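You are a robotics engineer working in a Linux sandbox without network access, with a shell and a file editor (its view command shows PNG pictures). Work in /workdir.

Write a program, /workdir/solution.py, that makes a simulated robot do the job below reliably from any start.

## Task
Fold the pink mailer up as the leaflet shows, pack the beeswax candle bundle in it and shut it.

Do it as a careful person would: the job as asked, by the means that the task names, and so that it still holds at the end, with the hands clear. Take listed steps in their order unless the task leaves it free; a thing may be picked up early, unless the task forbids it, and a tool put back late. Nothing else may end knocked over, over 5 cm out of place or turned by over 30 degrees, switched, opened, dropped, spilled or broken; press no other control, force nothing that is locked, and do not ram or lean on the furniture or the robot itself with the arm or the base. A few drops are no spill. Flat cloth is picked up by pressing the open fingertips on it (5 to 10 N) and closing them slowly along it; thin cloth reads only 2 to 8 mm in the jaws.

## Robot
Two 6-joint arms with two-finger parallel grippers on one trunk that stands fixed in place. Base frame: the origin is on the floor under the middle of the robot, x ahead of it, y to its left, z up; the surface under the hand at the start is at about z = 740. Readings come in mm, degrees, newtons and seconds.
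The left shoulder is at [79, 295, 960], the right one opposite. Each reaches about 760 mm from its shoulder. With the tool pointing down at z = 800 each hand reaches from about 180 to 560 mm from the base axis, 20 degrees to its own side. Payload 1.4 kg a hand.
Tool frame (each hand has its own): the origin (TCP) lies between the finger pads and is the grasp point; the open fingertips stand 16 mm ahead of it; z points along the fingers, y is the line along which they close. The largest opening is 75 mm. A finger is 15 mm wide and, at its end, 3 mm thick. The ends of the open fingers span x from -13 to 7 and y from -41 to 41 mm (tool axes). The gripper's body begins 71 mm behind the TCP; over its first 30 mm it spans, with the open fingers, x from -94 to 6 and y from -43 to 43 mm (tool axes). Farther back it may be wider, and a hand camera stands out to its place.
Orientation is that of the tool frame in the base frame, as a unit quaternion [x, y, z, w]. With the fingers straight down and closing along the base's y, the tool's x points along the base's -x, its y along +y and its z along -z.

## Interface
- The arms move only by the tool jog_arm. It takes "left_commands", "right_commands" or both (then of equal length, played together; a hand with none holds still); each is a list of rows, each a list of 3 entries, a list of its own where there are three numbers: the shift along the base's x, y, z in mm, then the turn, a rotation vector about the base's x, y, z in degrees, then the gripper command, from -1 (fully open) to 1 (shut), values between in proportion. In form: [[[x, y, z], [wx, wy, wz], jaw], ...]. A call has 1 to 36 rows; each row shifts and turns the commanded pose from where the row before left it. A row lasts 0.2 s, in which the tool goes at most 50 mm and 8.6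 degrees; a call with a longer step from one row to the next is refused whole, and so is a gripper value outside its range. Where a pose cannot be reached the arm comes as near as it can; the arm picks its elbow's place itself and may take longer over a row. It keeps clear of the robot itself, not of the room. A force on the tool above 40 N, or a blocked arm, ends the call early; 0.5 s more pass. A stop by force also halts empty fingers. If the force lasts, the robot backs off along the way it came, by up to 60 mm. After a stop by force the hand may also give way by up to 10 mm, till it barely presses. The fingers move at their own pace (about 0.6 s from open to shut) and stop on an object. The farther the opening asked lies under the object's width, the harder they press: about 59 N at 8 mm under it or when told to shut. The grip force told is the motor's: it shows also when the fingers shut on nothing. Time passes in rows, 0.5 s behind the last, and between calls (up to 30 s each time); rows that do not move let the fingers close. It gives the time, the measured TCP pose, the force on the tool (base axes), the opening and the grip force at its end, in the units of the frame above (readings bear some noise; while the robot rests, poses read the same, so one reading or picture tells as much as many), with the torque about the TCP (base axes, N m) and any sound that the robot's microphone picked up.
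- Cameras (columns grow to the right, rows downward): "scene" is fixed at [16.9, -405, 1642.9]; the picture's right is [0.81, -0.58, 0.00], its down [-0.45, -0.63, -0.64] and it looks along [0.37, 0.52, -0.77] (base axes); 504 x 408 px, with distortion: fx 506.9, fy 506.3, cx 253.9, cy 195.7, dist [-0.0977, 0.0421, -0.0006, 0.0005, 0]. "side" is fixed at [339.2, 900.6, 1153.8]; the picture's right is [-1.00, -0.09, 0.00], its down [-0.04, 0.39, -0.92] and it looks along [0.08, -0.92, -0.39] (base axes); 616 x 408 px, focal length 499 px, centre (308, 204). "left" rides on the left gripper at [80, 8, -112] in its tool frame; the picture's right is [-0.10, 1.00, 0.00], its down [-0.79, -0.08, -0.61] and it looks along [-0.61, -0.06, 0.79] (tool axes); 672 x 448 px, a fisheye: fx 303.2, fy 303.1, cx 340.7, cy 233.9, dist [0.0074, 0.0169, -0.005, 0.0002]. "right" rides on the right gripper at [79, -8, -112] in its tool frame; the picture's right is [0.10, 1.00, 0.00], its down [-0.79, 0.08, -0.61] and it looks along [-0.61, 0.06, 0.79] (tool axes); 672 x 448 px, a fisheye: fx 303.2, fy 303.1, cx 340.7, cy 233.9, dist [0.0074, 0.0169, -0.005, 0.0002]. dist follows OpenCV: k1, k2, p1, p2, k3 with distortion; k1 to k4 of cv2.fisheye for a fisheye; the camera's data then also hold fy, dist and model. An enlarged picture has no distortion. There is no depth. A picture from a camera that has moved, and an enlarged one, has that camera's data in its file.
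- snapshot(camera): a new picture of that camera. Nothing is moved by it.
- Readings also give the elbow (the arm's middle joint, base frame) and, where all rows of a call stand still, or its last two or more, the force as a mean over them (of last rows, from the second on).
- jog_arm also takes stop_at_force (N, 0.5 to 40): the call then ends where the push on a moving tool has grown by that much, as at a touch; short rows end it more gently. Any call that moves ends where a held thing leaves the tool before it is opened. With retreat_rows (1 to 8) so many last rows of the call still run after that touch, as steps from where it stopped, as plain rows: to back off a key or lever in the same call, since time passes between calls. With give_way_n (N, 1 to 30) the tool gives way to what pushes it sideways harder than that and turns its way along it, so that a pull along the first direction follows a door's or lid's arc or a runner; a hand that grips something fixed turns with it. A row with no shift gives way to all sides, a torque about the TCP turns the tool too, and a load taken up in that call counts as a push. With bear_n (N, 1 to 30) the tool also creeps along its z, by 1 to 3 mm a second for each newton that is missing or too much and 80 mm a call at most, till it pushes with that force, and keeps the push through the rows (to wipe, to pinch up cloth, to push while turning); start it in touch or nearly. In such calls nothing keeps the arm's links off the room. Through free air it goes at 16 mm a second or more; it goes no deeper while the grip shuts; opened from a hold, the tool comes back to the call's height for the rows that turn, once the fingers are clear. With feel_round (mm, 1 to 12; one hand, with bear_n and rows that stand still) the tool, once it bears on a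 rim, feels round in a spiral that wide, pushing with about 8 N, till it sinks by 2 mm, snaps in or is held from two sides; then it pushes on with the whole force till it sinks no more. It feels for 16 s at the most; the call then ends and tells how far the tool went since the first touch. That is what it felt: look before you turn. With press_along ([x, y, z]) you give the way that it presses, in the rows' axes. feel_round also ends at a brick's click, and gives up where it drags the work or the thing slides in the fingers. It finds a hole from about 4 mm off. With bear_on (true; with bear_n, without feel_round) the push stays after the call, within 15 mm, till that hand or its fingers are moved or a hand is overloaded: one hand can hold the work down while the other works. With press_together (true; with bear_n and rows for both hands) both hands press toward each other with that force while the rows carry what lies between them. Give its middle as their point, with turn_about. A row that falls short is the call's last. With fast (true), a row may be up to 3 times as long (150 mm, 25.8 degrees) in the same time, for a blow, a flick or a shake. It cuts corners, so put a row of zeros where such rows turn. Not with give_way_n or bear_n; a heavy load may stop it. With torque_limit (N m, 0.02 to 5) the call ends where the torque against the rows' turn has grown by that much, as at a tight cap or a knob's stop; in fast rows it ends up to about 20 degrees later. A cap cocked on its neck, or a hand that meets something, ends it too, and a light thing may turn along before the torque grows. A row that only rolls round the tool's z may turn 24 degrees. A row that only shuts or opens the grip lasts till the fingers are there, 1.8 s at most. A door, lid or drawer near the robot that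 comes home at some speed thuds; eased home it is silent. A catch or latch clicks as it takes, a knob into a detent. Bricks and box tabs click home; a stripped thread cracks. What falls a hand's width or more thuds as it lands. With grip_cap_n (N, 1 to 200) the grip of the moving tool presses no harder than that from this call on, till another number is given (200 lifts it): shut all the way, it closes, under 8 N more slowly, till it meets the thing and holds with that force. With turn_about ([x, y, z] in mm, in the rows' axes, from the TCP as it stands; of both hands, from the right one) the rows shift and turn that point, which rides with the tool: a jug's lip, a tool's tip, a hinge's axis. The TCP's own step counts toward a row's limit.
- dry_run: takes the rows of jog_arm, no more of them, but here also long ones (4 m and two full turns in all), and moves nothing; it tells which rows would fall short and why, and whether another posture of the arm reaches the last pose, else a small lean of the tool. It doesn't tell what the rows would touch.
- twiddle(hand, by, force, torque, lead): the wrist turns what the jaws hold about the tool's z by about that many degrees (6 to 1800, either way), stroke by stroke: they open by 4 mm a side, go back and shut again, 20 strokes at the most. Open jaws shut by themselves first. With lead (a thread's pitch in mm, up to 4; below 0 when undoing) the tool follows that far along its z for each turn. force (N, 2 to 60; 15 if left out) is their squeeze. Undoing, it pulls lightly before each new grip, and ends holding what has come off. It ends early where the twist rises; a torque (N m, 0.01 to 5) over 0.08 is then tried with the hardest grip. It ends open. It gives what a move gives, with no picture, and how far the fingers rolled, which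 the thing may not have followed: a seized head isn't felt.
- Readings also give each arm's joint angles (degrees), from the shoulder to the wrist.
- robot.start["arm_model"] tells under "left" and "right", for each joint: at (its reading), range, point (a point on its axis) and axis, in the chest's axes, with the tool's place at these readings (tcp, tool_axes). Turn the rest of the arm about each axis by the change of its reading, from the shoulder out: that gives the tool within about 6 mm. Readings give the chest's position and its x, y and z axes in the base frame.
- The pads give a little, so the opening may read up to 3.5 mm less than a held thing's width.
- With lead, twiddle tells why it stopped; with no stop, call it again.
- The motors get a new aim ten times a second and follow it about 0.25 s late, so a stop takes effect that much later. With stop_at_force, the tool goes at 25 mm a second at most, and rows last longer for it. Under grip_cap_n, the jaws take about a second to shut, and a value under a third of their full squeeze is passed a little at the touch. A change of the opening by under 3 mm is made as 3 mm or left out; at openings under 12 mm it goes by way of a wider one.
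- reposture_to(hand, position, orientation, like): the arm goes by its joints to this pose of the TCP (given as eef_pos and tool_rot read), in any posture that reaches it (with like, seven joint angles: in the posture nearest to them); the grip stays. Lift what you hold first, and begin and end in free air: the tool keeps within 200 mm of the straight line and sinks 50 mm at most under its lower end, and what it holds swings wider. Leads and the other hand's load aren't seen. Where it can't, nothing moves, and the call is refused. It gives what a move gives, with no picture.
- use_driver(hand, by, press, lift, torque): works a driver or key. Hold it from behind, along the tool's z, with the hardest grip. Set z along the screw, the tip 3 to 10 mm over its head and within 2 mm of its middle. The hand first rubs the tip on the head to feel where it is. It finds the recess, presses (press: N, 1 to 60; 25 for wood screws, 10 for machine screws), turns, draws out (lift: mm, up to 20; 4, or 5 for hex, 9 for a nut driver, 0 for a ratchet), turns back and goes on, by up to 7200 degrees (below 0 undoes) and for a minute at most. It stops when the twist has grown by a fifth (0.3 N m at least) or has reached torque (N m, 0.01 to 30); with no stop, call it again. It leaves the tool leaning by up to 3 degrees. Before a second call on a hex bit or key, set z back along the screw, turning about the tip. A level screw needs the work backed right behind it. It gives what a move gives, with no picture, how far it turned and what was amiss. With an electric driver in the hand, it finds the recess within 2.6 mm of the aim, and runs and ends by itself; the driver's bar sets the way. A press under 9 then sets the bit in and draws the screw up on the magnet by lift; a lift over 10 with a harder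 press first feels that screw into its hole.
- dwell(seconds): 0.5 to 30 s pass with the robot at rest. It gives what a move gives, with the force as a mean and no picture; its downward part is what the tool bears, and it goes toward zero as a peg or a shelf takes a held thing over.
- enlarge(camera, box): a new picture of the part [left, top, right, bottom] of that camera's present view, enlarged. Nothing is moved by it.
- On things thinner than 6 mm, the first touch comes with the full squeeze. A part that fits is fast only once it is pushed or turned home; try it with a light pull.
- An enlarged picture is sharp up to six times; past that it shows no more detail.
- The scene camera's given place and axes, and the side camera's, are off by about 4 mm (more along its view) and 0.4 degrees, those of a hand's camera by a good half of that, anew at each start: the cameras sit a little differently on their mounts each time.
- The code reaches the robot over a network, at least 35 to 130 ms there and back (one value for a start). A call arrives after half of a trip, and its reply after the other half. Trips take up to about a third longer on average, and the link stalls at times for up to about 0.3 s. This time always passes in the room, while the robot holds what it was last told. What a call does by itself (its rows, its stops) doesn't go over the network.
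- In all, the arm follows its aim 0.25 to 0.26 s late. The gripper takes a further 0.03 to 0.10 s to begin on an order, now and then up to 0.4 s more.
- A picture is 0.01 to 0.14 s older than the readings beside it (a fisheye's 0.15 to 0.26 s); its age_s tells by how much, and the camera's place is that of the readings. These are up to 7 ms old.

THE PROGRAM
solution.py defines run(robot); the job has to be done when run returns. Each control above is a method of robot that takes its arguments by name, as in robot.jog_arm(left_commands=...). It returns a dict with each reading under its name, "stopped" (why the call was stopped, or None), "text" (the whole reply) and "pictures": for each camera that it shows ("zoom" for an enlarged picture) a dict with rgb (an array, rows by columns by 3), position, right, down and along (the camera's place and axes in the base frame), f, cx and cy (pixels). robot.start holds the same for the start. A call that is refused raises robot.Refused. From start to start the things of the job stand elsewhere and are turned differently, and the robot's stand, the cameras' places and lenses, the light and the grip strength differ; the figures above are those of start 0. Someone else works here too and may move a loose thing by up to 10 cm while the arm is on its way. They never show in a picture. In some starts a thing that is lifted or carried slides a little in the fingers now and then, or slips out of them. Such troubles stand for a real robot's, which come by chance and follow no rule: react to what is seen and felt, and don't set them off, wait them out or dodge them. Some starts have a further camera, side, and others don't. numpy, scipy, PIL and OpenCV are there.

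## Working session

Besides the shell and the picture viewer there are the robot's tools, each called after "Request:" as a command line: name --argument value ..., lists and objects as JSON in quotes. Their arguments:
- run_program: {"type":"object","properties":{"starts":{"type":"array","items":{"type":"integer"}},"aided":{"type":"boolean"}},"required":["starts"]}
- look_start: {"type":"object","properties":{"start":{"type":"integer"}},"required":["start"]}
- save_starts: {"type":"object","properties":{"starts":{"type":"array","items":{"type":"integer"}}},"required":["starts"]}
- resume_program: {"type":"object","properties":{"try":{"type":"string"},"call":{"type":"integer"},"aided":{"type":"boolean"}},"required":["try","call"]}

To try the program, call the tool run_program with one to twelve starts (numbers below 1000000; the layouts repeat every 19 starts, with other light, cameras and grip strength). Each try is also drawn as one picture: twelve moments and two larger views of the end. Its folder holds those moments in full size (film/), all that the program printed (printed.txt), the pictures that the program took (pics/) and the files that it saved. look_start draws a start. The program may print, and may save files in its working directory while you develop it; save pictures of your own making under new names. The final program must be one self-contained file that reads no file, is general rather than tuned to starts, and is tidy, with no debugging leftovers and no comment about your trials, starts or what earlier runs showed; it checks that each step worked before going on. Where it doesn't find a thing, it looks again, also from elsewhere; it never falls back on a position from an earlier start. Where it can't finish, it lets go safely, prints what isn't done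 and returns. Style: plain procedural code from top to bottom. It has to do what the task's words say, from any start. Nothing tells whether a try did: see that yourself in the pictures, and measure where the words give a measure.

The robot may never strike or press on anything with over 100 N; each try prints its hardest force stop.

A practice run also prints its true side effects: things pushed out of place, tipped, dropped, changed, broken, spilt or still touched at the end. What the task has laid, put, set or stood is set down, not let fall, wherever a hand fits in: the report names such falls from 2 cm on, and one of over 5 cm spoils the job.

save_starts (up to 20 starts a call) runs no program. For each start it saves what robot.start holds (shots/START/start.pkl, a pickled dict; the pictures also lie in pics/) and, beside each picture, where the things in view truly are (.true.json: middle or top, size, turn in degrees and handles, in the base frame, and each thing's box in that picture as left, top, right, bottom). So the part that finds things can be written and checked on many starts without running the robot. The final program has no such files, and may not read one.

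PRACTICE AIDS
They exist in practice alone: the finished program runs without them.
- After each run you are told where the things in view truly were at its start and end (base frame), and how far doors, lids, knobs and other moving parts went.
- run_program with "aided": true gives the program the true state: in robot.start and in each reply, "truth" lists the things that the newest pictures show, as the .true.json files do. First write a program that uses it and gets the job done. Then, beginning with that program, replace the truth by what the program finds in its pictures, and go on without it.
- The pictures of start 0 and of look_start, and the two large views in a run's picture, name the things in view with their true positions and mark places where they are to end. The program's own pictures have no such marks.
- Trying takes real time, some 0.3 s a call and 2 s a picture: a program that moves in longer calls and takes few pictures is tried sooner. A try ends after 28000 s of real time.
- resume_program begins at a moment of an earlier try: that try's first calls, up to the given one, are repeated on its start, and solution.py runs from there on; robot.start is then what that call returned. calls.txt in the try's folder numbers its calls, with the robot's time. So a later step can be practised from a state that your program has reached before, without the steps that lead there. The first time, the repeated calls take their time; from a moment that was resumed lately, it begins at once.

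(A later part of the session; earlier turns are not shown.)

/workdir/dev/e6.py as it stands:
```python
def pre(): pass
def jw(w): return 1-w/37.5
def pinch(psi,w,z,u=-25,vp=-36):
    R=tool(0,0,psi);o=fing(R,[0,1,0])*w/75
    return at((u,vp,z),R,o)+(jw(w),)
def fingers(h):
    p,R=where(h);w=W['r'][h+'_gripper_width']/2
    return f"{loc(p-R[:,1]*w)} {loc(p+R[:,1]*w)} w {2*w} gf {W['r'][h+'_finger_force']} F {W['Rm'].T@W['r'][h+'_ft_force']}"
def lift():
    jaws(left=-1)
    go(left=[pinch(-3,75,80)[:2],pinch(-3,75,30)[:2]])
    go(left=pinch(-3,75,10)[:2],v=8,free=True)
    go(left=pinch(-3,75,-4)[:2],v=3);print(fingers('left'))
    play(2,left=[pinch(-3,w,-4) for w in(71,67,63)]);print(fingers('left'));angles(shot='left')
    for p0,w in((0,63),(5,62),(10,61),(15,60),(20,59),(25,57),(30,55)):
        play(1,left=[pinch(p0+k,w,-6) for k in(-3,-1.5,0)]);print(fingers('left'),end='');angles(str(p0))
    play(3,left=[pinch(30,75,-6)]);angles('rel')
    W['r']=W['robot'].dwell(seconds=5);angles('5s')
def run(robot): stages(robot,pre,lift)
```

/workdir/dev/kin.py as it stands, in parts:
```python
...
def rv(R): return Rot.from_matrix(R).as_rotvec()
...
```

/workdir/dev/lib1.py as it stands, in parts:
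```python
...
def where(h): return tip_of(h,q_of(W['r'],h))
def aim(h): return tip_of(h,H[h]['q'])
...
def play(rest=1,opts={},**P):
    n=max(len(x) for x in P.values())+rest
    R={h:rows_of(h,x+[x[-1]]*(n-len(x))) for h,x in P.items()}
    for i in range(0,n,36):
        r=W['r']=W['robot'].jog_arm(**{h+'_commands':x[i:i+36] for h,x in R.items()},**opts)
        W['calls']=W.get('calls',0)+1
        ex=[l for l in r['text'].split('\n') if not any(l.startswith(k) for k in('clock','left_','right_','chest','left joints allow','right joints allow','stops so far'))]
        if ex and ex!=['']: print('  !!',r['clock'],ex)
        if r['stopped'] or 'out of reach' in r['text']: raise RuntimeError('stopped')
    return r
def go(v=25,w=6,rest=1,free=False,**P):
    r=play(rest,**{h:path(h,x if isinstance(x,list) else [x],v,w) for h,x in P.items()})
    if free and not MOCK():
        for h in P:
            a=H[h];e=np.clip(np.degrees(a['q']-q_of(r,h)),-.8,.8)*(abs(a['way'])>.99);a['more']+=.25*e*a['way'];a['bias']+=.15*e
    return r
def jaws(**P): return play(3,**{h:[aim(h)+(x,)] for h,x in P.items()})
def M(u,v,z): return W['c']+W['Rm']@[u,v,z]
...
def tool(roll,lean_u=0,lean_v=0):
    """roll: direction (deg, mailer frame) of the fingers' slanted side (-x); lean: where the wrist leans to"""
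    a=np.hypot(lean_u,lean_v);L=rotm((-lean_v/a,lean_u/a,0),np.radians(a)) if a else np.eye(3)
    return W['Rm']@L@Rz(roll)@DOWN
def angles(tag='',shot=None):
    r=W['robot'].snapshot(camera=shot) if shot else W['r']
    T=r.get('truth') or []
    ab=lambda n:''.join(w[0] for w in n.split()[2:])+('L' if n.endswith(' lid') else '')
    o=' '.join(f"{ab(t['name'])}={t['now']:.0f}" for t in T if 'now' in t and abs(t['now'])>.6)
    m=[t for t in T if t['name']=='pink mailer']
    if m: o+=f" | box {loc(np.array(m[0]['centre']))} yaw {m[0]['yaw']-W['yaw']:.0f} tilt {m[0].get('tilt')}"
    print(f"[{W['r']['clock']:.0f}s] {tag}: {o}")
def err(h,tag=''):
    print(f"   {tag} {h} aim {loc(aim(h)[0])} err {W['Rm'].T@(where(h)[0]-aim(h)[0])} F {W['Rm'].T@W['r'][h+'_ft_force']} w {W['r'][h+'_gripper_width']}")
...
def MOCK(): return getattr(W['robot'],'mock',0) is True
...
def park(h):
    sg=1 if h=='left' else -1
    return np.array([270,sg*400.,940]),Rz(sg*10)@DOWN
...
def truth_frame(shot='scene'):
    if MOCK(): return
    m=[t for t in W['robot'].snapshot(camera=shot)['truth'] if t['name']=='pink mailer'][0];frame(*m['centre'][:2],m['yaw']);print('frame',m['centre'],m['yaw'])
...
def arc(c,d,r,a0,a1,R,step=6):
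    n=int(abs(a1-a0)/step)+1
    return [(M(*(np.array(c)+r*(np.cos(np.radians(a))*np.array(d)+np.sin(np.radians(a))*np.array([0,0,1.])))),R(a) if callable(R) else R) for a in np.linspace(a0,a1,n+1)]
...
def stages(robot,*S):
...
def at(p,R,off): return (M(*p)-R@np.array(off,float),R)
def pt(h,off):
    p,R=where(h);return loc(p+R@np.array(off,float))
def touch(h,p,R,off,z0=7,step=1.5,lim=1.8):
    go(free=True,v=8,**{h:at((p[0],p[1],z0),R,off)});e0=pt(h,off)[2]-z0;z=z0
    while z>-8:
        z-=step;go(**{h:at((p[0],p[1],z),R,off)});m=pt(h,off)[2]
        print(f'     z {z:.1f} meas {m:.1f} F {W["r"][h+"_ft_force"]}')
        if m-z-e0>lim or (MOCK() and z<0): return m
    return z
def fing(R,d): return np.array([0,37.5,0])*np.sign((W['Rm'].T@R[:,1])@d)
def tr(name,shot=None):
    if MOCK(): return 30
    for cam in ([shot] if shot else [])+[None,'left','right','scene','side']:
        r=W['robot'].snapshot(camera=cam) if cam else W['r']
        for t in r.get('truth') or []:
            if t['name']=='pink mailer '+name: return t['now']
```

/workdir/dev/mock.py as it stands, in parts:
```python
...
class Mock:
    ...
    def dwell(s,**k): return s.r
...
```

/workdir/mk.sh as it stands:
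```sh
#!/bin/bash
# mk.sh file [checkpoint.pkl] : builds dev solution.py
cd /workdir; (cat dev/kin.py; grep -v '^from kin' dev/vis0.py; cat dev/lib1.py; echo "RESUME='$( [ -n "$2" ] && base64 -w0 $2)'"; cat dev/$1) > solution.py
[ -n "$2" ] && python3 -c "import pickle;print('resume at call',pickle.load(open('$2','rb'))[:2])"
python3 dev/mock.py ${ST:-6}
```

View /workdir/m.png

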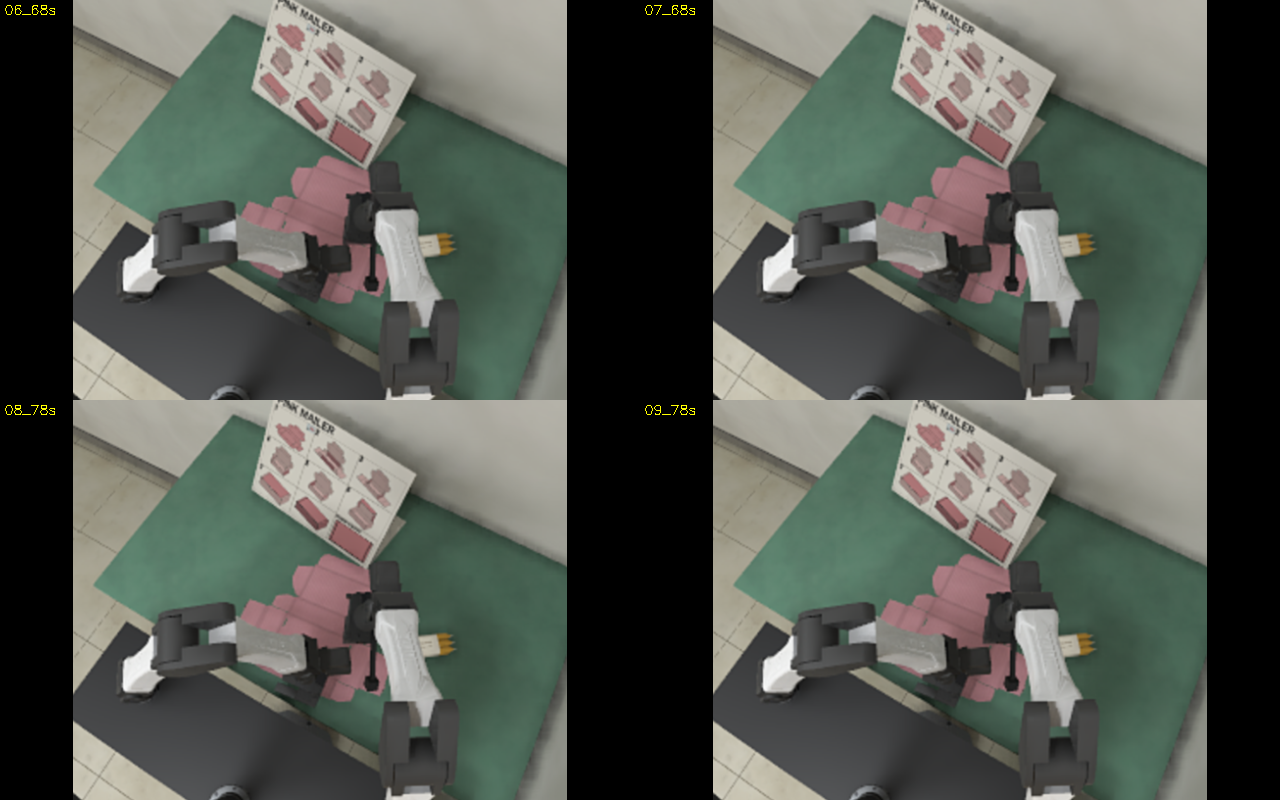

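```bash
cd /workdir; python3 - <<'EOF'
s=open('/workdir/dev/lib1.py').read()
s=s.replace("""        if r['stopped'] or 'out of reach' in r['text']: raise RuntimeError('stopped')
    return r""","""        if r['stopped'] or 'out of reach' in r['text']: raise RuntimeError('stopped')
    for h in P:
        e=np.degrees(np.linalg.norm(rv(where(h)[1]@aim(h)[1].T)))
        if e>8: print(f'  !! {h} turned {e:.0f} off')
    return r""")
open('/workdir/dev/lib1.py','w').write(s)
s=open('/workdir/dev/e6.py').read()
s=s.replace("    jaws(left=-1)\n","    go(right=park('right'));jaws(left=-1)\n")
open('/workdir/dev/e6.py','w').write(s)
EOF
./mk.sh e6.py runs/015_start6/ck_pre.pkl
```

```text
resume at call (24, 'pre')
mock ok 76
```

Request:
resume_program --try "015_start6" --call 24 --aided true

```text
start 6: the program ran to its end; ended at 82 s after 16 calls; force stops 0; side effects: mailer is still touched; picture: runs/020_start6/film.png
truly, at the start (base frame, mm): pink mailer middle [323.0, 268.0, 741.0], turned -90.0 degrees; beeswax candle bundle middle [485.0, -208.0, 757.0], turned -54.0 degrees; pink mailer inside top [327.0, 268.0, 743.0], turned -90.0 degrees; pink mailer front wall middle [244.0, 267.0, 741.0], turned to 0.0 degrees (shut 90.0, open 0.0); pink mailer left front ear middle [244.0, 383.0, 741.0], turned to -0.0 degrees (shut 90.0, open 0.0); pink mailer left outer wall middle [322.0, 389.0, 741.0], turned to -0.0 degrees (shut 90.0, open 0.0); pink mailer back wall middle [403.0, 268.0, 741.0], turned to -0.0 degrees (shut 90.0, open 0.0); pink mailer right front ear middle [246.0, 151.0, 741.0], turned to -0.0 degrees (shut 90.0, open 0.0); pink mailer left wall top middle [322.0, 418.0, 741.0], turned to 0.0 degrees (shut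 90.0, open 0.0); pink mailer right outer wall middle [324.0, 146.0, 741.0], turned to -0.0 degrees (shut 90.0, open 0.0); pink mailer left back ear middle [400.0, 384.0, 741.0], turned to 0.0 degrees (shut 90.0, open 0.0); pink mailer left inner wall middle [322.0, 446.0, 741.0], turned to 0.0 degrees (shut 90.0, open 0.0); pink mailer right wall top middle [324.0, 117.0, 741.0], turned to 0.0 degrees (shut 90.0, open 0.0); pink mailer right back ear middle [402.0, 152.0, 741.0], turned to 0.0 degrees (shut 90.0, open 0.0); pink mailer right inner wall middle [324.0, 89.0, 741.0], turned to 0.0 degrees (shut 90.0, open 0.0); pink mailer lid middle [481.0, 269.0, 741.0], turned to -0.0 degrees (shut 90.0, open 0.0)
truly, at the end (base frame, mm): pink mailer middle [345.0, 40.0, 741.0], turned -84.0 degrees; beeswax candle bundle middle [485.0, -208.0, 757.0], turned -54.0 degrees; pink mailer inside top [349.0, 40.0, 743.0], turned -84.0 degrees; pink mailer front wall middle [266.0, 31.0, 742.0], turned to 0.7 degrees (shut 90.0, open 0.0); pink mailer left front ear middle [254.0, 146.0, 742.0], turned to -0.0 degrees (shut 90.0, open 0.0); pink mailer left outer wall middle [331.0, 160.0, 742.0], turned to 0.0 degrees (shut 90.0, open 0.0); pink mailer right front ear middle [280.0, -84.0, 742.0], turned to 0.0 degrees (shut 90.0, open 0.0); pink mailer left wall top middle [328.0, 189.0, 742.0], turned to 0.0 degrees (shut 90.0, open 0.0); pink mailer back wall middle [424.0, 48.0, 742.0], turned to 0.0 degrees (shut 90.0, open 0.0); pink mailer right outer wall middle [358.0, -81.0, 742.0], turned to 0.0 degrees (shut 90.0, open 0.0); pink mailer left inner wall middle [325.0, 217.0, 742.0], turned to 0.0 degrees (shut 90.0, open 0.0); pink mailer left back ear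 middle [410.0, 163.0, 742.0], turned to 0.3 degrees (shut 90.0, open 0.0); pink mailer right wall top middle [361.0, -110.0, 742.0], turned to 0.0 degrees (shut 90.0, open 0.0); pink mailer right back ear middle [435.0, -67.0, 742.0], turned to 0.0 degrees (shut 90.0, open 0.0); pink mailer right inner wall middle [365.0, -138.0, 742.0], turned to 0.0 degrees (shut 90.0, open 0.0); pink mailer lid middle [501.0, 57.0, 742.0], turned to -0.0 degrees (shut 90.0, open 0.0)
truly, parts that move: pink mailer front wall turns from 90 (shut) to 0 (open) degrees: 0 at the start, 0 to 0.7 on the way, 0.7 at the end; pink mailer left front ear turns from 90 (shut) to 0 (open) degrees: -0 at the start, -0 to -0 on the way, -0 at the end; pink mailer left outer wall turns from 90 (shut) to 0 (open) degrees: -0 at the start, -0 to -0 on the way, 0 at the end; pink mailer back wall turns from 90 (shut) to 0 (open) degrees: -0 at the start, -0 to -0 on the way, 0 at the end; pink mailer right front ear turns from 90 (shut) to 0 (open) degrees: -0 at the start, -0 to -0 on the way, 0 at the end; pink mailer left wall top turns from 90 (shut) to 0 (open) degrees: 0 at the start, 0 to 0 on the way, 0 at the end; pink mailer right outer wall turns from 90 (shut) to 0 (open) degrees: -0 at the start, -0 to -0 on the way, 0 at the end; pink mailer left back ear turns from 90 (shut) to 0 (open) degrees: 0 at the start, 0 to 0.3 on the way, 0.3 at the end
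[ -24.9 -110.7   -0.1] [-24.5 -35.9   4.1] w 74.9 gf 0.0 F [ 0.5 -0.4 10.2]
[ -25.4 -106.5    0.2] [-25.  -43.    2.3] w 63.6 gf 0.6 F [-2.4 -4.9  5.6]
[65s] :  | box [0.1 1.  1. ] yaw 0 tilt 0
[ -23.6 -101.     1.9] [-23.6 -37.6   1.7] w 63.4 gf 0.1 F [-3.5 -5.3  6.3][67s] 0:  | box [0.7 7.  1. ] yaw 0 tilt 0
[ -24.  -101.1    7.5] [-24.1 -38.3   1.6] w 63.1 gf 0.0 F [-3.3 -3.9  6.5][68s] 5: fw=1 | box [0.7 7.  1. ] yaw 0 tilt 0
[-23.6 -98.2  12.9] [-23.9 -39.2   2.2] w 60.0 gf 0.0 F [-2.6 -4.   5.1][70s] 10: fw=1 | box [0.6 6.  1. ] yaw 0 tilt 0
[-24.2 -97.2  18.4] [-24.3 -39.4   2.5] w 60.0 gf 0.0 F [-3.4 -4.8  5.2][71s] 15: fw=1 | box [0.6 6.  1. ] yaw 0 tilt 0
[-23.9 -95.5  24. ] [-24.5 -39.4   2.7] w 60.0 gf 0.0 F [-3.  -4.1  5.7][72s] 20: fw=1 | box [0.6 6.  1. ] yaw 0 tilt 0
[-23.8 -91.7  28.2] [-24.4 -40.4   3.4] w 56.9 gf 0.0 F [-3.9 -4.5  5.4][74s] 25: fw=1 | box [0.6 6.  1. ] yaw 0 tilt 0
[-23.3 -87.5  31.6] [-23.7 -41.4   3.8] w 53.8 gf 0.0 F [-3.4 -4.7  4.8][75s] 30: fw=1 | box [0.5 5.  1. ] yaw 0 tilt 0
[77s] rel: fw=1 | box [0.5 5.  1. ] yaw 0 tilt 0
[82s] 5s: fw=1 | box [0.5 5.  1. ] yaw 0 tilt 0
== lift done, call 40
```

```bash
cd /workdir; python3 - <<'EOF'
s=open('/workdir/dev/e6.py').read()
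s=s[:s.index('def lift')]+'''def lift():
    go(right=park('right'));jaws(left=-1)
    go(left=[pinch(-1.3,75,80)[:2],pinch(-1.3,75,30)[:2]])
    go(left=pinch(-1.3,75,10)[:2],v=8,free=True)
    go(left=pinch(-1.3,75,-7)[:2],v=3);print(fingers('left'))
    play(8,dict(grip_cap_n=4),left=[pinch(-1.3,70,-7)[:2]+(1,)]);print(fingers('left'));angles(shot='left')
    for p0,w in((3,69),(7,69),(11,68),(15,68),(20,67),(25,66),(30,65),(35,64)):
        play(1,left=[pinch(p0+k,w,-7)[:2] for k in(-3,-1.5,0)]);print(fingers('left'),end='');angles(str(p0))
    play(3,left=[pinch(35,75,-7)]);angles('rel')
    W['r']=W['robot'].dwell(seconds=5);angles('5s')
def run(robot): stages(robot,pre,lift)
'''
open('/workdir/dev/e6.py','w').write(s)
EOF
./mk.sh e6.py runs/015_start6/ck_pre.pkl
```

```text
resume at call (24, 'pre')
mock ok 78
```

Request:
resume_program --try "015_start6" --call 24 --aided true

```text
start 6: the program ran to its end; ended at 85 s after 17 calls; force stops 0; side effects: mailer is still touched; picture: runs/021_start6/film.png
truly, at the start (base frame, mm): pink mailer middle [323.0, 268.0, 741.0], turned -90.0 degrees; beeswax candle bundle middle [485.0, -208.0, 757.0], turned -54.0 degrees; pink mailer inside top [327.0, 268.0, 743.0], turned -90.0 degrees; pink mailer front wall middle [244.0, 267.0, 741.0], turned to 0.0 degrees (shut 90.0, open 0.0); pink mailer left front ear middle [244.0, 383.0, 741.0], turned to -0.0 degrees (shut 90.0, open 0.0); pink mailer left outer wall middle [322.0, 389.0, 741.0], turned to -0.0 degrees (shut 90.0, open 0.0); pink mailer back wall middle [403.0, 268.0, 741.0], turned to -0.0 degrees (shut 90.0, open 0.0); pink mailer right front ear middle [246.0, 151.0, 741.0], turned to -0.0 degrees (shut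 90.0, open 0.0); pink mailer left wall top middle [322.0, 418.0, 741.0], turned to 0.0 degrees (shut 90.0, open 0.0); pink mailer right outer wall middle [324.0, 146.0, 741.0], turned to -0.0 degrees (shut 90.0, open 0.0); pink mailer left back ear middle [400.0, 384.0, 741.0], turned to 0.0 degrees (shut 90.0, open 0.0); pink mailer left inner wall middle [322.0, 446.0, 741.0], turned to 0.0 degrees (shut 90.0, open 0.0); pink mailer right wall top middle [324.0, 117.0, 741.0], turned to 0.0 degrees (shut 90.0, open 0.0); pink mailer right back ear middle [402.0, 152.0, 741.0], turned to 0.0 degrees (shut 90.0, open 0.0); pink mailer right inner wall middle [324.0, 89.0, 741.0], turned to 0.0 degrees (shut 90.0, open 0.0); pink mailer lid middle [481.0, 269.0, 741.0], turned to -0.0 degrees (shut 90.0, open 0.0)
truly, at the end (base frame, mm): pink mailer middle [332.0, 38.0, 741.0], turned -84.0 degrees; beeswax candle bundle middle [485.0, -208.0, 757.0], turned -54.0 degrees; pink mailer inside top [336.0, 39.0, 743.0], turned -84.0 degrees; pink mailer front wall middle [253.0, 30.0, 742.0], turned to 1.2 degrees (shut 90.0, open 0.0); pink mailer left front ear middle [242.0, 145.0, 742.0], turned to 0.0 degrees (shut 90.0, open 0.0); pink mailer left outer wall middle [319.0, 159.0, 742.0], turned to 0.1 degrees (shut 90.0, open 0.0); pink mailer back wall middle [411.0, 47.0, 741.0], turned to -0.0 degrees (shut 90.0, open 0.0); pink mailer right front ear middle [267.0, -85.0, 742.0], turned to 0.1 degrees (shut 90.0, open 0.0); pink mailer left wall top middle [316.0, 188.0, 742.0], turned to 0.0 degrees (shut 90.0, open 0.0); pink mailer right outer wall middle [345.0, -82.0, 742.0], turned to 0.1 degrees (shut 90.0, open 0.0); pink mailer left back ear middle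 [397.0, 162.0, 742.0], turned to 0.3 degrees (shut 90.0, open 0.0); pink mailer left inner wall middle [313.0, 216.0, 742.0], turned to 0.0 degrees (shut 90.0, open 0.0); pink mailer right wall top middle [348.0, -111.0, 742.0], turned to 0.0 degrees (shut 90.0, open 0.0); pink mailer right back ear middle [422.0, -68.0, 742.0], turned to 0.0 degrees (shut 90.0, open 0.0); pink mailer right inner wall middle [351.0, -139.0, 742.0], turned to 0.0 degrees (shut 90.0, open 0.0); pink mailer lid middle [489.0, 55.0, 741.0], turned to 0.0 degrees (shut 90.0, open 0.0)
truly, parts that move: pink mailer front wall turns from 90 (shut) to 0 (open) degrees: 0 at the start, 0 to 1.2 on the way, 1.2 at the end; pink mailer left front ear turns from 90 (shut) to 0 (open) degrees: -0 at the start, -0 to -0 on the way, 0 at the end; pink mailer left outer wall turns from 90 (shut) to 0 (open) degrees: -0 at the start, -0 to 0.1 on the way, 0.1 at the end; pink mailer back wall turns from 90 (shut) to 0 (open) degrees: -0 at the start, -0 to -0 on the way, -0 at the end; pink mailer right front ear turns from 90 (shut) to 0 (open) degrees: -0 at the start, -0 to 0.1 on the way, 0.1 at the end; pink mailer left wall top turns from 90 (shut) to 0 (open) degrees: 0 at the start, 0 to 0 on the way, 0 at the end; pink mailer right outer wall turns from 90 (shut) to 0 (open) degrees: -0 at the start, -0 to 0.1 on the way, 0.1 at the end; pink mailer left back ear turns from 90 (shut) to 0 (open) degrees: 0 at the start, 0 to 0.3 on the way, 0.3 at the end
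[ -25.1 -111.2   -0.5] [-24.5 -36.4   1.5] w 74.9 gf 0.0 F [ 0.4 -0.9 10.7]
[ -25.5 -107.4   -0.1] [-25.1 -37.3   1.9] w 70.1 gf 3.9 F [-2.2 -6.2  8.3]
[66s] :  | box [0. 0. 1.] yaw 0 tilt 0
[-23.7 -96.9   4.5] [-23.7 -40.8   1.9] w 56.2 gf 0.1 F [-2.8 -3.6  6.1][68s] 3: fw=1 | box [0.3 3.  1. ] yaw 0 tilt 0
[-23.9 -82.4   5.8] [-23.9 -47.8   2.2] w 34.8 gf 0.2 F [-3.9 -2.   5.5][69s] 7: fw=1 | box [ 0.8 -2.1  1. ] yaw 0 tilt 0
[-22.5 -69.8   5.4] [-22.5 -56.1   3.1] w 13.9 gf 0.1 F [-2.8 -2.   2.3][71s] 11: fw=1 | box [ 1.2 -8.2  2. ] yaw 0 tilt 0
[-23.4 -65.6   3.5] [-23.4 -65.6   3.5] w 0.0 gf 11.1 F [-3.4 -3.4  1.3][72s] 15: fw=1 | box [  0.9 -10.2   2. ] yaw 0 tilt 0
[-25.8 -67.2   4.5] [-25.8 -67.2   4.5] w 0.0 gf 11.2 F [-3.6 -3.7  1.5][73s] 20: fw=1 | box [  0.9 -10.2   2. ] yaw 0 tilt 0
[-24.8 -66.5   6.9] [-24.8 -66.5   6.9] w 0.0 gf 11.2 F [-4.4 -4.3  1.6][75s] 25: fw=1 | box [  0.9 -10.2   2. ] yaw 0 tilt 0
[-24.6 -63.6   9.4] [-24.6 -63.6   9.4] w 0.0 gf 10.9 F [-3.6 -4.4  1.2][76s] 30: fw=1 | box [  0.9 -10.2   2. ] yaw 0 tilt 0
[-25.1 -62.   11.5] [-25.1 -62.   11.5] w 0.0 gf 11.1 F [-2.9 -4.5  1.7][78s] 35: fw=1 | box [  0.9 -10.2   2. ] yaw 0 tilt 0
[79s] rel: fw=1 | box [ 1.2 -8.2  1. ] yaw 0 tilt 0
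[85s] 5s: fw=1 | box [ 1.2 -8.2  1. ] yaw 0 tilt 0
== lift done, call 41
```

```bash
cd /workdir; python3 - <<'EOF'
s=open('/workdir/dev/e6.py').read()
s=s[:s.index('def lift')]+'''def lift():
    go(right=park('right'));jaws(left=-1)
    for cap,z,l0,step in((10,-16,0,2),(15,-22,0,1),(7,-12,1,3)):
        truth_frame('left');print('---',cap,z,l0,step)
        go(left=[pinch(l0,75,60)[:2],pinch(l0,75,30)[:2]])
        go(left=pinch(l0,75,10)[:2],v=8,free=True)
        go(left=pinch(l0,75,z)[:2],v=4);print(fingers('left'))
        play(8,dict(grip_cap_n=cap),left=[pinch(l0,70,z)[:2]+(1,)]);print(fingers('left'));angles()
        for p0 in(0,6,18):
            play(0,left=[pinch(k,69,z)[:2] for k in np.arange(p0+step,{0:6,6:18,18:36}[p0]+.1,step)]);print(fingers('left'),end='');angles(str(p0))
        play(3,left=[pinch(36,75,-5)]);angles('rel')
        if tr('front wall')>10 and not MOCK(): break
        go(left=pinch(10,75,60)[:2])
def run(robot): stages(robot,pre,lift)
'''
open('/workdir/dev/e6.py','w').write(s)
EOF
./mk.sh e6.py runs/015_start6/ck_pre.pkl
```

```text
resume at call (24, 'pre')
mock ok 109
```

Request:
resume_program --try "015_start6" --call 24 --aided true

```text
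start 6: the program ran to its end; ended at 112 s after 32 calls; force stops 0; side effects: none; picture: runs/022_start6/film.png
truly, at the start (base frame, mm): pink mailer middle [323.0, 268.0, 741.0], turned -90.0 degrees; beeswax candle bundle middle [485.0, -208.0, 757.0], turned -54.0 degrees; pink mailer inside top [327.0, 268.0, 743.0], turned -90.0 degrees; pink mailer front wall middle [244.0, 267.0, 741.0], turned to 0.0 degrees (shut 90.0, open 0.0); pink mailer left front ear middle [244.0, 383.0, 741.0], turned to -0.0 degrees (shut 90.0, open 0.0); pink mailer left outer wall middle [322.0, 389.0, 741.0], turned to -0.0 degrees (shut 90.0, open 0.0); pink mailer back wall middle [403.0, 268.0, 741.0], turned to -0.0 degrees (shut 90.0, open 0.0); pink mailer right front ear middle [246.0, 151.0, 741.0], turned to -0.0 degrees (shut 90.0, open 0.0); pink mailer left wall top middle [322.0, 418.0, 741.0], turned to 0.0 degrees (shut 90.0, open 0.0); pink mailer right outer wall middle [324.0, 146.0, 741.0], turned to -0.0 degrees (shut 90.0, open 0.0); pink mailer left back ear middle [400.0, 384.0, 741.0], turned to 0.0 degrees (shut 90.0, open 0.0); pink mailer left inner wall middle [322.0, 446.0, 741.0], turned to 0.0 degrees (shut 90.0, open 0.0); pink mailer right wall top middle [324.0, 117.0, 741.0], turned to 0.0 degrees (shut 90.0, open 0.0); pink mailer right back ear middle [402.0, 152.0, 741.0], turned to 0.0 degrees (shut 90.0, open 0.0); pink mailer right inner wall middle [324.0, 89.0, 741.0], turned to 0.0 degrees (shut 90.0, open 0.0); pink mailer lid middle [481.0, 269.0, 741.0], turned to -0.0 degrees (shut 90.0, open 0.0)
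truly, at the end (base frame, mm): pink mailer middle [329.0, 44.0, 741.0], turned -84.0 degrees; beeswax candle bundle middle [485.0, -208.0, 757.0], turned -54.0 degrees; pink mailer inside top [333.0, 45.0, 743.0], turned -84.0 degrees; pink mailer front wall middle [250.0, 35.0, 744.0], turned to 4.7 degrees (shut 90.0, open 0.0); pink mailer left front ear middle [238.0, 151.0, 744.0], turned to 0.0 degrees (shut 90.0, open 0.0); pink mailer left outer wall middle [315.0, 165.0, 742.0], turned to 0.2 degrees (shut 90.0, open 0.0); pink mailer right front ear middle [264.0, -80.0, 744.0], turned to 0.2 degrees (shut 90.0, open 0.0); pink mailer left wall top middle [312.0, 194.0, 742.0], turned to 0.0 degrees (shut 90.0, open 0.0); pink mailer back wall middle [408.0, 53.0, 741.0], turned to -0.0 degrees (shut 90.0, open 0.0); pink mailer right outer wall middle [342.0, -77.0, 742.0], turned to 0.3 degrees (shut 90.0, open 0.0); pink mailer left inner wall middle [309.0, 222.0, 742.0], turned to 0.0 degrees (shut 90.0, open 0.0); pink mailer left back ear middle [394.0, 168.0, 742.0], turned to 0.4 degrees (shut 90.0, open 0.0); pink mailer right wall top middle [345.0, -105.0, 742.0], turned to 0.0 degrees (shut 90.0, open 0.0); pink mailer right back ear middle [419.0, -63.0, 742.0], turned to 0.0 degrees (shut 90.0, open 0.0); pink mailer right inner wall middle [348.0, -134.0, 742.0], turned to 0.0 degrees (shut 90.0, open 0.0); pink mailer lid middle [485.0, 61.0, 742.0], turned to 0.0 degrees (shut 90.0, open 0.0)
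truly, parts that move: pink mailer front wall turns from 90 (shut) to 0 (open) degrees: 0 at the start, 0 to 10.1 on the way, 4.7 at the end; pink mailer left front ear turns from 90 (shut) to 0 (open) degrees: -0 at the start, -0 to -0 on the way, 0 at the end; pink mailer left outer wall turns from 90 (shut) to 0 (open) degrees: -0 at the start, -0 to 0.4 on the way, 0.2 at the end; pink mailer back wall turns from 90 (shut) to 0 (open) degrees: -0 at the start, -0 to 0.1 on the way, -0 at the end; pink mailer right front ear turns from 90 (shut) to 0 (open) degrees: -0 at the start, -0 to 0.2 on the way, 0.2 at the end; pink mailer left wall top turns from 90 (shut) to 0 (open) degrees: 0 at the start, 0 to 0 on the way, 0 at the end; pink mailer right outer wall turns from 90 (shut) to 0 (open) degrees: -0 at the start, -0 to 0.3 on the way, 0.3 at the end; pink mailer left back ear turns from 90 (shut) to 0 (open) degrees: 0 at the start, 0 to 0.4 on the way, 0.4 at the end
frame [340.0, 40.0, 742.0] -84.0
--- 10 -16 0 2
[ -25.4 -113.9    0.7] [-24.4 -39.3   0.5] w 74.6 gf 0.1 F [-2.  -4.1 15.2]
[ -24.9 -107.     0.8] [-24.  -39.9   1. ] w 67.2 gf 9.8 F [-2.3 -7.  14.4]
[66s] : fw=1 | box [0. 0. 1.] yaw 0 tilt 0
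[ -23.5 -104.3    8. ] [-23.3 -41.1   1.3] w 63.6 gf 8.1 F [-2.3 -5.4 11.5][68s] 0: fw=8 | box [0.3 3.  1. ] yaw 0 tilt 0
[-22.8 -87.   15.5] [-23.1 -46.5   2.6] w 42.5 gf 0.0 F [-1.  -2.4  8. ][70s] 6:  | box [ 0.9 -1.1  1. ] yaw 0 tilt 0
[-23.2 -62.2   4.9] [-23.2 -62.2   4.9] w 0.0 gf 4.5 F [-3.1 -4.2  1.7][72s] 18:  | box [ 1.3 -7.2  2. ] yaw 1 tilt 0
[74s] rel:  | box [-2.   0.2  1. ] yaw 0 tilt 0
frame [340.0, 42.0, 741.0] -84.0
--- 15 -22 0 1
[ -24.8 -110.4   -1.1] [-25.5 -36.1   0.4] w 74.4 gf 0.0 F [-1.6 -3.7 19. ]
[ -25.2 -108.    -0.5] [-25.8 -36.6   0.5] w 71.5 gf 12.0 F [-1.7 -7.1 17.5]
[84s] :  | box [-0.1 -1.   1. ] yaw 0 tilt 0
[ -24.6 -108.1    7.1] [-24.9 -37.1   0.7] w 71.3 gf 10.4 F [-1.2 -6.6 16.5][86s] 0: fw=9 | box [-0.1 -1.   1. ] yaw 0 tilt 0
[-23.8 -91.1  16.5] [-24.3 -45.5   1.7] w 48.0 gf 0.0 F [-2.2 -2.4 12.5][88s] 6: fw=3 | box [ 0.7 -3.1  1. ] yaw 0 tilt 0
[-24.  -62.6   4.2] [-24.  -62.6   4.2] w 0.0 gf 43.0 F [-4.  -3.6  4.2][93s] 18: fw=3 | box [  0.5 -14.1   1. ] yaw 1 tilt 0
[94s] rel: fw=3 | box [-0.9 -9.   2. ] yaw 0 tilt 0
frame [332.0, 43.0, 742.0] -84.0
--- 7 -12 1 3
[ -27.  -110.3    1.4] [-27.3 -35.9   1.1] w 74.4 gf 0.1 F [ 0.3 -1.3 12.2]
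[ -26.6 -107.6    1.6] [-26.9 -35.4   1.3] w 72.2 gf 5.6 F [-2.5 -6.2 12.6]
[104s] : fw=3 | box [0. 0. 1.] yaw 0 tilt 0
[ -26.3 -107.1    8. ] [-26.6 -35.4   1.5] w 72.0 gf 4.1 F [-2.1 -4.6  9.1][105s] 0: fw=10 | box [0. 0. 1.] yaw 0 tilt 0
[-25.2 -87.8  15.9] [-25.6 -48.6   3.1] w 41.3 gf 0.0 F [-2.  -1.1  6.3][107s] 6: fw=5 | box [ 0.8 -2.1  1. ] yaw 0 tilt 0
[-24.5 -67.6  12.6] [-24.6 -59.    6.3] w 10.6 gf 0.1 F [-3.3 -4.5  2.1][109s] 18: fw=5 | box [ 1.3 -7.2  2. ] yaw 1 tilt 0
[110s] rel: fw=5 | box [-1.4 -3.9  1. ] yaw 0 tilt 0
== lift done, call 56
```

```bash
cd /workdir
cat > dev/e7.py <<'EOF'
def pre(): pass
def lift(): pass
def hold():
    truth_frame('left')
    go(left=(M(-60,-80,80),tool(0,-10,-10)))
    Rr=tool(100,35,5)
    go(right=[(M(55,-15,80),Rr)])
    go(right=(M(55,-15,10),Rr),v=8,free=True)
    go(right=(M(55,-15,-14),Rr),v=3);err('right')
def over():
    R=tool(0,-4,-16);o=fing(R,[0,-1,0]);u=-45
    go(left=[at((u,-114,30),R,o)])
    z=touch('left',(u,-114),R,o)
    go(left=at((u,-94,z-.5),R,o),v=3);print(pt('left',o),W['r']['left_ft_force']);angles(shot='left')
    go(left=at((u,-86,z+14),R,o),v=5);print(pt('left',o),W['r']['left_ft_force']);angles()
    b=25
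    for a in(45,70,90,110,130):
        go(left=[(p-R@o,R) for p,_ in arc((u,-54,1),(0,-1,0),36,b,a,R)],v=6);print(pt('left',o),W['r']['left_ft_force'],end='');angles(str(a));b=5
        go(left=[(p-R@o,R) for p,_ in arc((u,-54,1),(0,-1,0),36,a,b+8,R)],v=12);angles('released')
        b=13
    W['r']=W['robot'].dwell(seconds=20);angles('20s')
def run(robot): stages(robot,pre,lift,hold,over)
EOF
./mk.sh e7.py runs/022_start6/ck_lift.pkl
```

```text
resume at call (56, 'lift')
mock ok 171
```

Request:
resume_program --try "022_start6" --call 56 --aided true

```text
start 6: the program crashed; ended at 125 s after 7 calls; force stops 0; side effects: mailer is still touched; picture: runs/023_start6/film.png
truly, at the start (base frame, mm): pink mailer middle [323.0, 268.0, 741.0], turned -90.0 degrees; beeswax candle bundle middle [485.0, -208.0, 757.0], turned -54.0 degrees; pink mailer inside top [327.0, 268.0, 743.0], turned -90.0 degrees; pink mailer front wall middle [244.0, 267.0, 741.0], turned to 0.0 degrees (shut 90.0, open 0.0); pink mailer left front ear middle [244.0, 383.0, 741.0], turned to -0.0 degrees (shut 90.0, open 0.0); pink mailer left outer wall middle [322.0, 389.0, 741.0], turned to -0.0 degrees (shut 90.0, open 0.0); pink mailer back wall middle [403.0, 268.0, 741.0], turned to -0.0 degrees (shut 90.0, open 0.0); pink mailer right front ear middle [246.0, 151.0, 741.0], turned to -0.0 degrees (shut 90.0, open 0.0); pink mailer left wall top middle [322.0, 418.0, 741.0], turned to 0.0 degrees (shut 90.0, open 0.0); pink mailer right outer wall middle [324.0, 146.0, 741.0], turned to -0.0 degrees (shut 90.0, open 0.0); pink mailer left back ear middle [400.0, 384.0, 741.0], turned to 0.0 degrees (shut 90.0, open 0.0); pink mailer left inner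 wall middle [322.0, 446.0, 741.0], turned to 0.0 degrees (shut 90.0, open 0.0); pink mailer right wall top middle [324.0, 117.0, 741.0], turned to 0.0 degrees (shut 90.0, open 0.0); pink mailer right back ear middle [402.0, 152.0, 741.0], turned to 0.0 degrees (shut 90.0, open 0.0); pink mailer right inner wall middle [324.0, 89.0, 741.0], turned to 0.0 degrees (shut 90.0, open 0.0); pink mailer lid middle [481.0, 269.0, 741.0], turned to -0.0 degrees (shut 90.0, open 0.0)
truly, at the end (base frame, mm): pink mailer middle [327.0, 51.0, 741.0], turned -84.0 degrees; beeswax candle bundle middle [485.0, -208.0, 757.0], turned -54.0 degrees; pink mailer inside top [331.0, 51.0, 743.0], turned -84.0 degrees; pink mailer right outer wall middle [340.0, -70.0, 742.0], turned to 0.2 degrees (shut 90.0, open 0.0); pink mailer front wall middle [248.0, 42.0, 744.0], turned to 4.7 degrees (shut 90.0, open 0.0); pink mailer right front ear middle [261.0, -73.0, 744.0], turned to 0.2 degrees (shut 90.0, open 0.0); pink mailer right wall top middle [342.0, -99.0, 742.0], turned to 0.0 degrees (shut 90.0, open 0.0); pink mailer left front ear middle [238.0, 158.0, 744.0], turned to 0.0 degrees (shut 90.0, open 0.0); pink mailer right back ear middle [417.0, -57.0, 742.0], turned to 0.0 degrees (shut 90.0, open 0.0); pink mailer back wall middle [406.0, 59.0, 741.0], turned to -0.0 degrees (shut 90.0, open 0.0); pink mailer right inner wall middle [345.0, -127.0, 742.0], turned to 0.0 degrees (shut 90.0, open 0.0); pink mailer left outer wall middle [315.0, 171.0, 742.0], turned to 0.1 degrees (shut 90.0, open 0.0); pink mailer left wall top middle [312.0, 200.0, 742.0], turned to 0.0 degrees (shut 90.0, open 0.0); pink mailer left inner wall middle [309.0, 228.0, 742.0], turned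 to 0.0 degrees (shut 90.0, open 0.0); pink mailer right lid wing middle [495.0, -36.0, 742.0], turned to 0.1 degrees (shut 90.0, open 0.0); pink mailer lid middle [484.0, 67.0, 742.0], turned to 0.0 degrees (shut 90.0, open 0.0)
truly, parts that move: pink mailer front wall turns from 90 (shut) to 0 (open) degrees: 0 at the start, 0 to 10.1 on the way, 4.7 at the end; pink mailer left front ear turns from 90 (shut) to 0 (open) degrees: -0 at the start, -0 to -0 on the way, 0 at the end; pink mailer left outer wall turns from 90 (shut) to 0 (open) degrees: -0 at the start, -0 to 0.4 on the way, 0.1 at the end; pink mailer back wall turns from 90 (shut) to 0 (open) degrees: -0 at the start, -0 to 0.1 on the way, -0 at the end; pink mailer right front ear turns from 90 (shut) to 0 (open) degrees: -0 at the start, -0 to 0.2 on the way, 0.2 at the end; pink mailer left wall top turns from 90 (shut) to 0 (open) degrees: 0 at the start, 0 to 0 on the way, 0 at the end; pink mailer right outer wall turns from 90 (shut) to 0 (open) degrees: -0 at the start, -0 to 0.3 on the way, 0.2 at the end; pink mailer left back ear turns from 90 (shut) to 0 (open) degrees: 0 at the start, 0 to 0.4 on the way, 0.4 at the end
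frame [329.0, 44.0, 741.0] -84.0
    right aim [ 55. -15. -14.] err [-7.7 -1.5 15.8] F [ 3.8 -1.3  8.2] w 0.0
== hold done, call 61
  !! 125.4 ["left hand out of reach, approached as far as the arm can: row 1 (row 1: the arm would meet the robot's body; short by 10.0 mm and 1.0 degrees)"]
Traceback (most recent call last):
  File "solution.py", line 271, in run
    def run(robot): stages(robot,pre,lift,hold,over)
                    ~~~~~~^^^^^^^^^^^^^^^^^^^^^^^^^^
  File "solution.py", line 229, in stages
    f()
    ~^^
  File "solution.py", line 262, in over
    z=touch('left',(u,-114),R,o)
  File "solution.py", line 236, in touch
    go(free=True,v=8,**{h:at((p[0],p[1],z0),R,off)});e0=pt(h,off)[2]-z0;z=z0
    ~~^^^^^^^^^^^^^^^^^^^^^^^^^^^^^^^^^^^^^^^^^^^^^^
  File "solution.py", line 155, in go
    r=play(rest,**{h:path(h,x if isinstance(x,list) else [x],v,w) for h,x in P.items()})
  File "solution.py", line 149, in play
    if r['stopped'] or 'out of reach' in r['text']: raise RuntimeError('stopped')
                                                    ^^^^^^^^^^^^^^^^^^^^^^^^^^^^^
RuntimeError: stopped
```

```bash
cd /workdir; sed -i 's/R=tool(0,-4,-16)/R=tool(0,-2,-7)/' dev/e7.py; ./mk.sh e7.py runs/023_start6/ck_hold.pkl
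```

```text
resume at call (61, 'hold')
mock ok 171
```

Request:
resume_program --try "023_start6" --call 61 --aided true

```text
start 6: the program ran to its end; ended at 193 s after 22 calls; force stops 0; side effects: mailer is still touched; mailer front is still touched; picture: runs/024_start6/film.png
truly, at the start (base frame, mm): pink mailer middle [323.0, 268.0, 741.0], turned -90.0 degrees; beeswax candle bundle middle [485.0, -208.0, 757.0], turned -54.0 degrees; pink mailer inside top [327.0, 268.0, 743.0], turned -90.0 degrees; pink mailer front wall middle [244.0, 267.0, 741.0], turned to 0.0 degrees (shut 90.0, open 0.0); pink mailer left front ear middle [244.0, 383.0, 741.0], turned to -0.0 degrees (shut 90.0, open 0.0); pink mailer left outer wall middle [322.0, 389.0, 741.0], turned to -0.0 degrees (shut 90.0, open 0.0); pink mailer back wall middle [403.0, 268.0, 741.0], turned to -0.0 degrees (shut 90.0, open 0.0); pink mailer right front ear middle [246.0, 151.0, 741.0], turned to -0.0 degrees (shut 90.0, open 0.0); pink mailer left wall top middle [322.0, 418.0, 741.0], turned to 0.0 degrees (shut 90.0, open 0.0); pink mailer right outer wall middle [324.0, 146.0, 741.0], turned to -0.0 degrees (shut 90.0, open 0.0); pink mailer left back ear middle [400.0, 384.0, 741.0], turned to 0.0 degrees (shut 90.0, open 0.0); pink mailer left inner wall middle [322.0, 446.0, 741.0], turned to 0.0 degrees (shut 90.0, open 0.0); pink mailer right wall top middle [324.0, 117.0, 741.0], turned to 0.0 degrees (shut 90.0, open 0.0); pink mailer right back ear middle [402.0, 152.0, 741.0], turned to 0.0 degrees (shut 90.0, open 0.0); pink mailer right inner wall middle [324.0, 89.0, 741.0], turned to 0.0 degrees (shut 90.0, open 0.0); pink mailer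 lid middle [481.0, 269.0, 741.0], turned to -0.0 degrees (shut 90.0, open 0.0)
truly, at the end (base frame, mm): pink mailer middle [334.0, 54.0, 741.0], turned -88.0 degrees; beeswax candle bundle middle [485.0, -208.0, 757.0], turned -54.0 degrees; pink mailer inside top [338.0, 54.0, 743.0], turned -88.0 degrees; pink mailer front wall middle [255.0, 51.0, 743.0], turned to 4.2 degrees (shut 90.0, open 0.0); pink mailer right outer wall middle [338.0, -67.0, 742.0], turned to 0.2 degrees (shut 90.0, open 0.0); pink mailer right front ear middle [260.0, -65.0, 743.0], turned to 0.2 degrees (shut 90.0, open 0.0); pink mailer right wall top middle [339.0, -96.0, 742.0], turned to 0.0 degrees (shut 90.0, open 0.0); pink mailer left front ear middle [252.0, 167.0, 743.0], turned to 0.0 degrees (shut 90.0, open 0.0); pink mailer right back ear middle [416.0, -59.0, 742.0], turned to 0.0 degrees (shut 90.0, open 0.0); pink mailer left outer wall middle [330.0, 175.0, 742.0], turned to 0.0 degrees (shut 90.0, open 0.0); pink mailer back wall middle [413.0, 57.0, 742.0], turned to 0.0 degrees (shut 90.0, open 0.0); pink mailer right inner wall middle [340.0, -125.0, 742.0], turned to 0.0 degrees (shut 90.0, open 0.0); pink mailer left wall top middle [328.0, 204.0, 742.0], turned to 0.0 degrees (shut 90.0, open 0.0); pink mailer left inner wall middle [327.0, 233.0, 742.0], turned to 0.0 degrees (shut 90.0, open 0.0); pink mailer left back ear middle [408.0, 173.0, 742.0], turned to 0.3 degrees (shut 90.0, open 0.0); pink mailer right lid wing middle [496.0, -43.0, 742.0], turned to 0.1 degrees (shut 90.0, open 0.0)
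truly, parts that move: pink mailer front wall turns from 90 (shut) to 0 (open) degrees: 0 at the start, 0 to 5.4 on the way, 4.2 at the end; pink mailer left front ear turns from 90 (shut) to 0 (open) degrees: -0 at the start, -0 to -0 on the way, 0 at the end; pink mailer left outer wall turns from 90 (shut) to 0 (open) degrees: -0 at the start, -0 to 0.2 on the way, 0 at the end; pink mailer back wall turns from 90 (shut) to 0 (open) degrees: -0 at the start, -0 to -0 on the way, 0 at the end; pink mailer right front ear turns from 90 (shut) to 0 (open) degrees: -0 at the start, -0 to 0.2 on the way, 0.2 at the end; pink mailer left wall top turns from 90 (shut) to 0 (open) degrees: 0 at the start, 0 to 0 on the way, 0 at the end; pink mailer right outer wall turns from 90 (shut) to 0 (open) degrees: -0 at the start, -0 to 0.3 on the way, 0.2 at the end; pink mailer left back ear turns from 90 (shut) to 0 (open) degrees: 0 at the start, 0 to 0.4 on the way, 0.3 at the end
     z 5.5 meas 5.7 F [0.1, -1.0, 1.3]
     z 4.0 meas 3.8 F [0.1, 0.1, 2.4]
     z 2.5 meas 3.2 F [0.6, -1.1, 3.1]
     z 1.0 meas 1.2 F [0.3, -0.9, 1.9]
     z -0.5 meas 0.7 F [0.2, -0.8, 5.9]
     z -2.0 meas 0.3 F [0.7, 0.5, 7.7]
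[ -48.7 -103.9    0.5] [-6.0, 2.7, 0.8]
[134s] : fw=4 | box [-7.9  1.8  1. ] yaw -2 tilt 0
[-45.2 -90.5  15.6] [-0.1, 0.4, -1.3]
[136s] : fw=5 | box [-8.4  5.9  1. ] yaw -4 tilt 0
[-42.2 -83.   26.4] [-1.1, -0.6, -2.8][138s] 45: fw=5 | box [-8.4  5.9  1. ] yaw -4 tilt 0
[140s] released: fw=5 | box [-8.4  5.9  1. ] yaw -4 tilt 0
[-42.6 -68.1  34.8] [-1.6, 0.1, -2.4][143s] 70: fw=5 | box [-8.4  5.9  1. ] yaw -4 tilt 0
[146s] released: fw=5 | box [-8.4  5.9  1. ] yaw -4 tilt 0
[-44.2 -54.   36.9] [-4.0, 3.0, 0.5][150s] 90: fw=5 | box [-8.4  5.9  1. ] yaw -4 tilt 0
[154s] released: fw=5 | box [-8.4  5.9  1. ] yaw -4 tilt 0
[-43.9 -41.6  34.1] [-3.9, 3.3, 0.3][158s] 110: fw=5 | box [-8.4  5.9  1. ] yaw -4 tilt 0
[162s] released: fw=5 | box [-9.4  6.   1. ] yaw -4 tilt 0
[-43.7 -30.7  28.3] [-3.9, 2.5, 1.0][168s] 130: fw=5 | box [-9.4  6.   1. ] yaw -4 tilt 0
[172s] released: fw=5 | box [-9.4  6.   1. ] yaw -4 tilt 0
[193s] 20s: fw=4 | box [-9.4  6.   1. ] yaw -4 tilt 0
== over done, call 83
```

```bash
cd /workdir; cat > dev/e8.py <<'EOF'
def pre(): pass
def hold():
    Rr=tool(90,12,0)
    go(right=[(M(10,0,60),Rr)])
    go(right=(M(10,0,10),Rr),v=8,free=True)
    go(right=(M(10,0,-11),Rr),v=3);err('right')
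def side():
    truth_frame();jaws(left=-1)
    R=tool(90,-15,0);o=fing(R,[-1,0,0])
    go(left=[at((-212,0,60),R,o)])
    z=touch('left',(-212,0),R,o)
    go(left=at((-186,0,z-.5),R,o),v=4);print(pt('left',o));angles()
    go(left=at((-172,0,z+45),R,o),v=8);print(pt('left',o));angles(shot='left')
    go(left=at((-225,0,z+35),R,o),v=12);angles('rel')
    R=tool(90,-45,0)
    go(left=at((-220,0,10),R,o),v=12)
    go(left=at((-212,0,z+2),R,o),v=4);print(pt('left',o))
    for u,zz in((-195,2),(-175,3),(-155,15),(-140,32)): go(left=at((u,0,z+zz),R,o),v=5);print(pt('left',o),end='');angles()
def over():
    def P(a): R=tool(90,-45+max(0,a-40)*.3,0);return at((-95.7-40*np.cos(np.radians(a)),0,1+40*np.sin(np.radians(a))),R,fing(R,[-1,0,0]))
    b=40
    for a in(50,70,90,105):
        go(left=[P(x) for x in np.arange(b,a+1,5)],v=6);print(W['r']['left_ft_force'],end='');angles(str(a));b=10
        go(left=[P(x) for x in np.arange(a,b-1,-5)],v=12);angles('released')
    W['r']=W['robot'].dwell(seconds=20);angles('20s')
def run(robot): stages(robot,pre,hold,side,over)
EOF
./mk.sh e8.py runs/015_start6/ck_pre.pkl
```

```text
resume at call (24, 'pre')
mock ok 113
```

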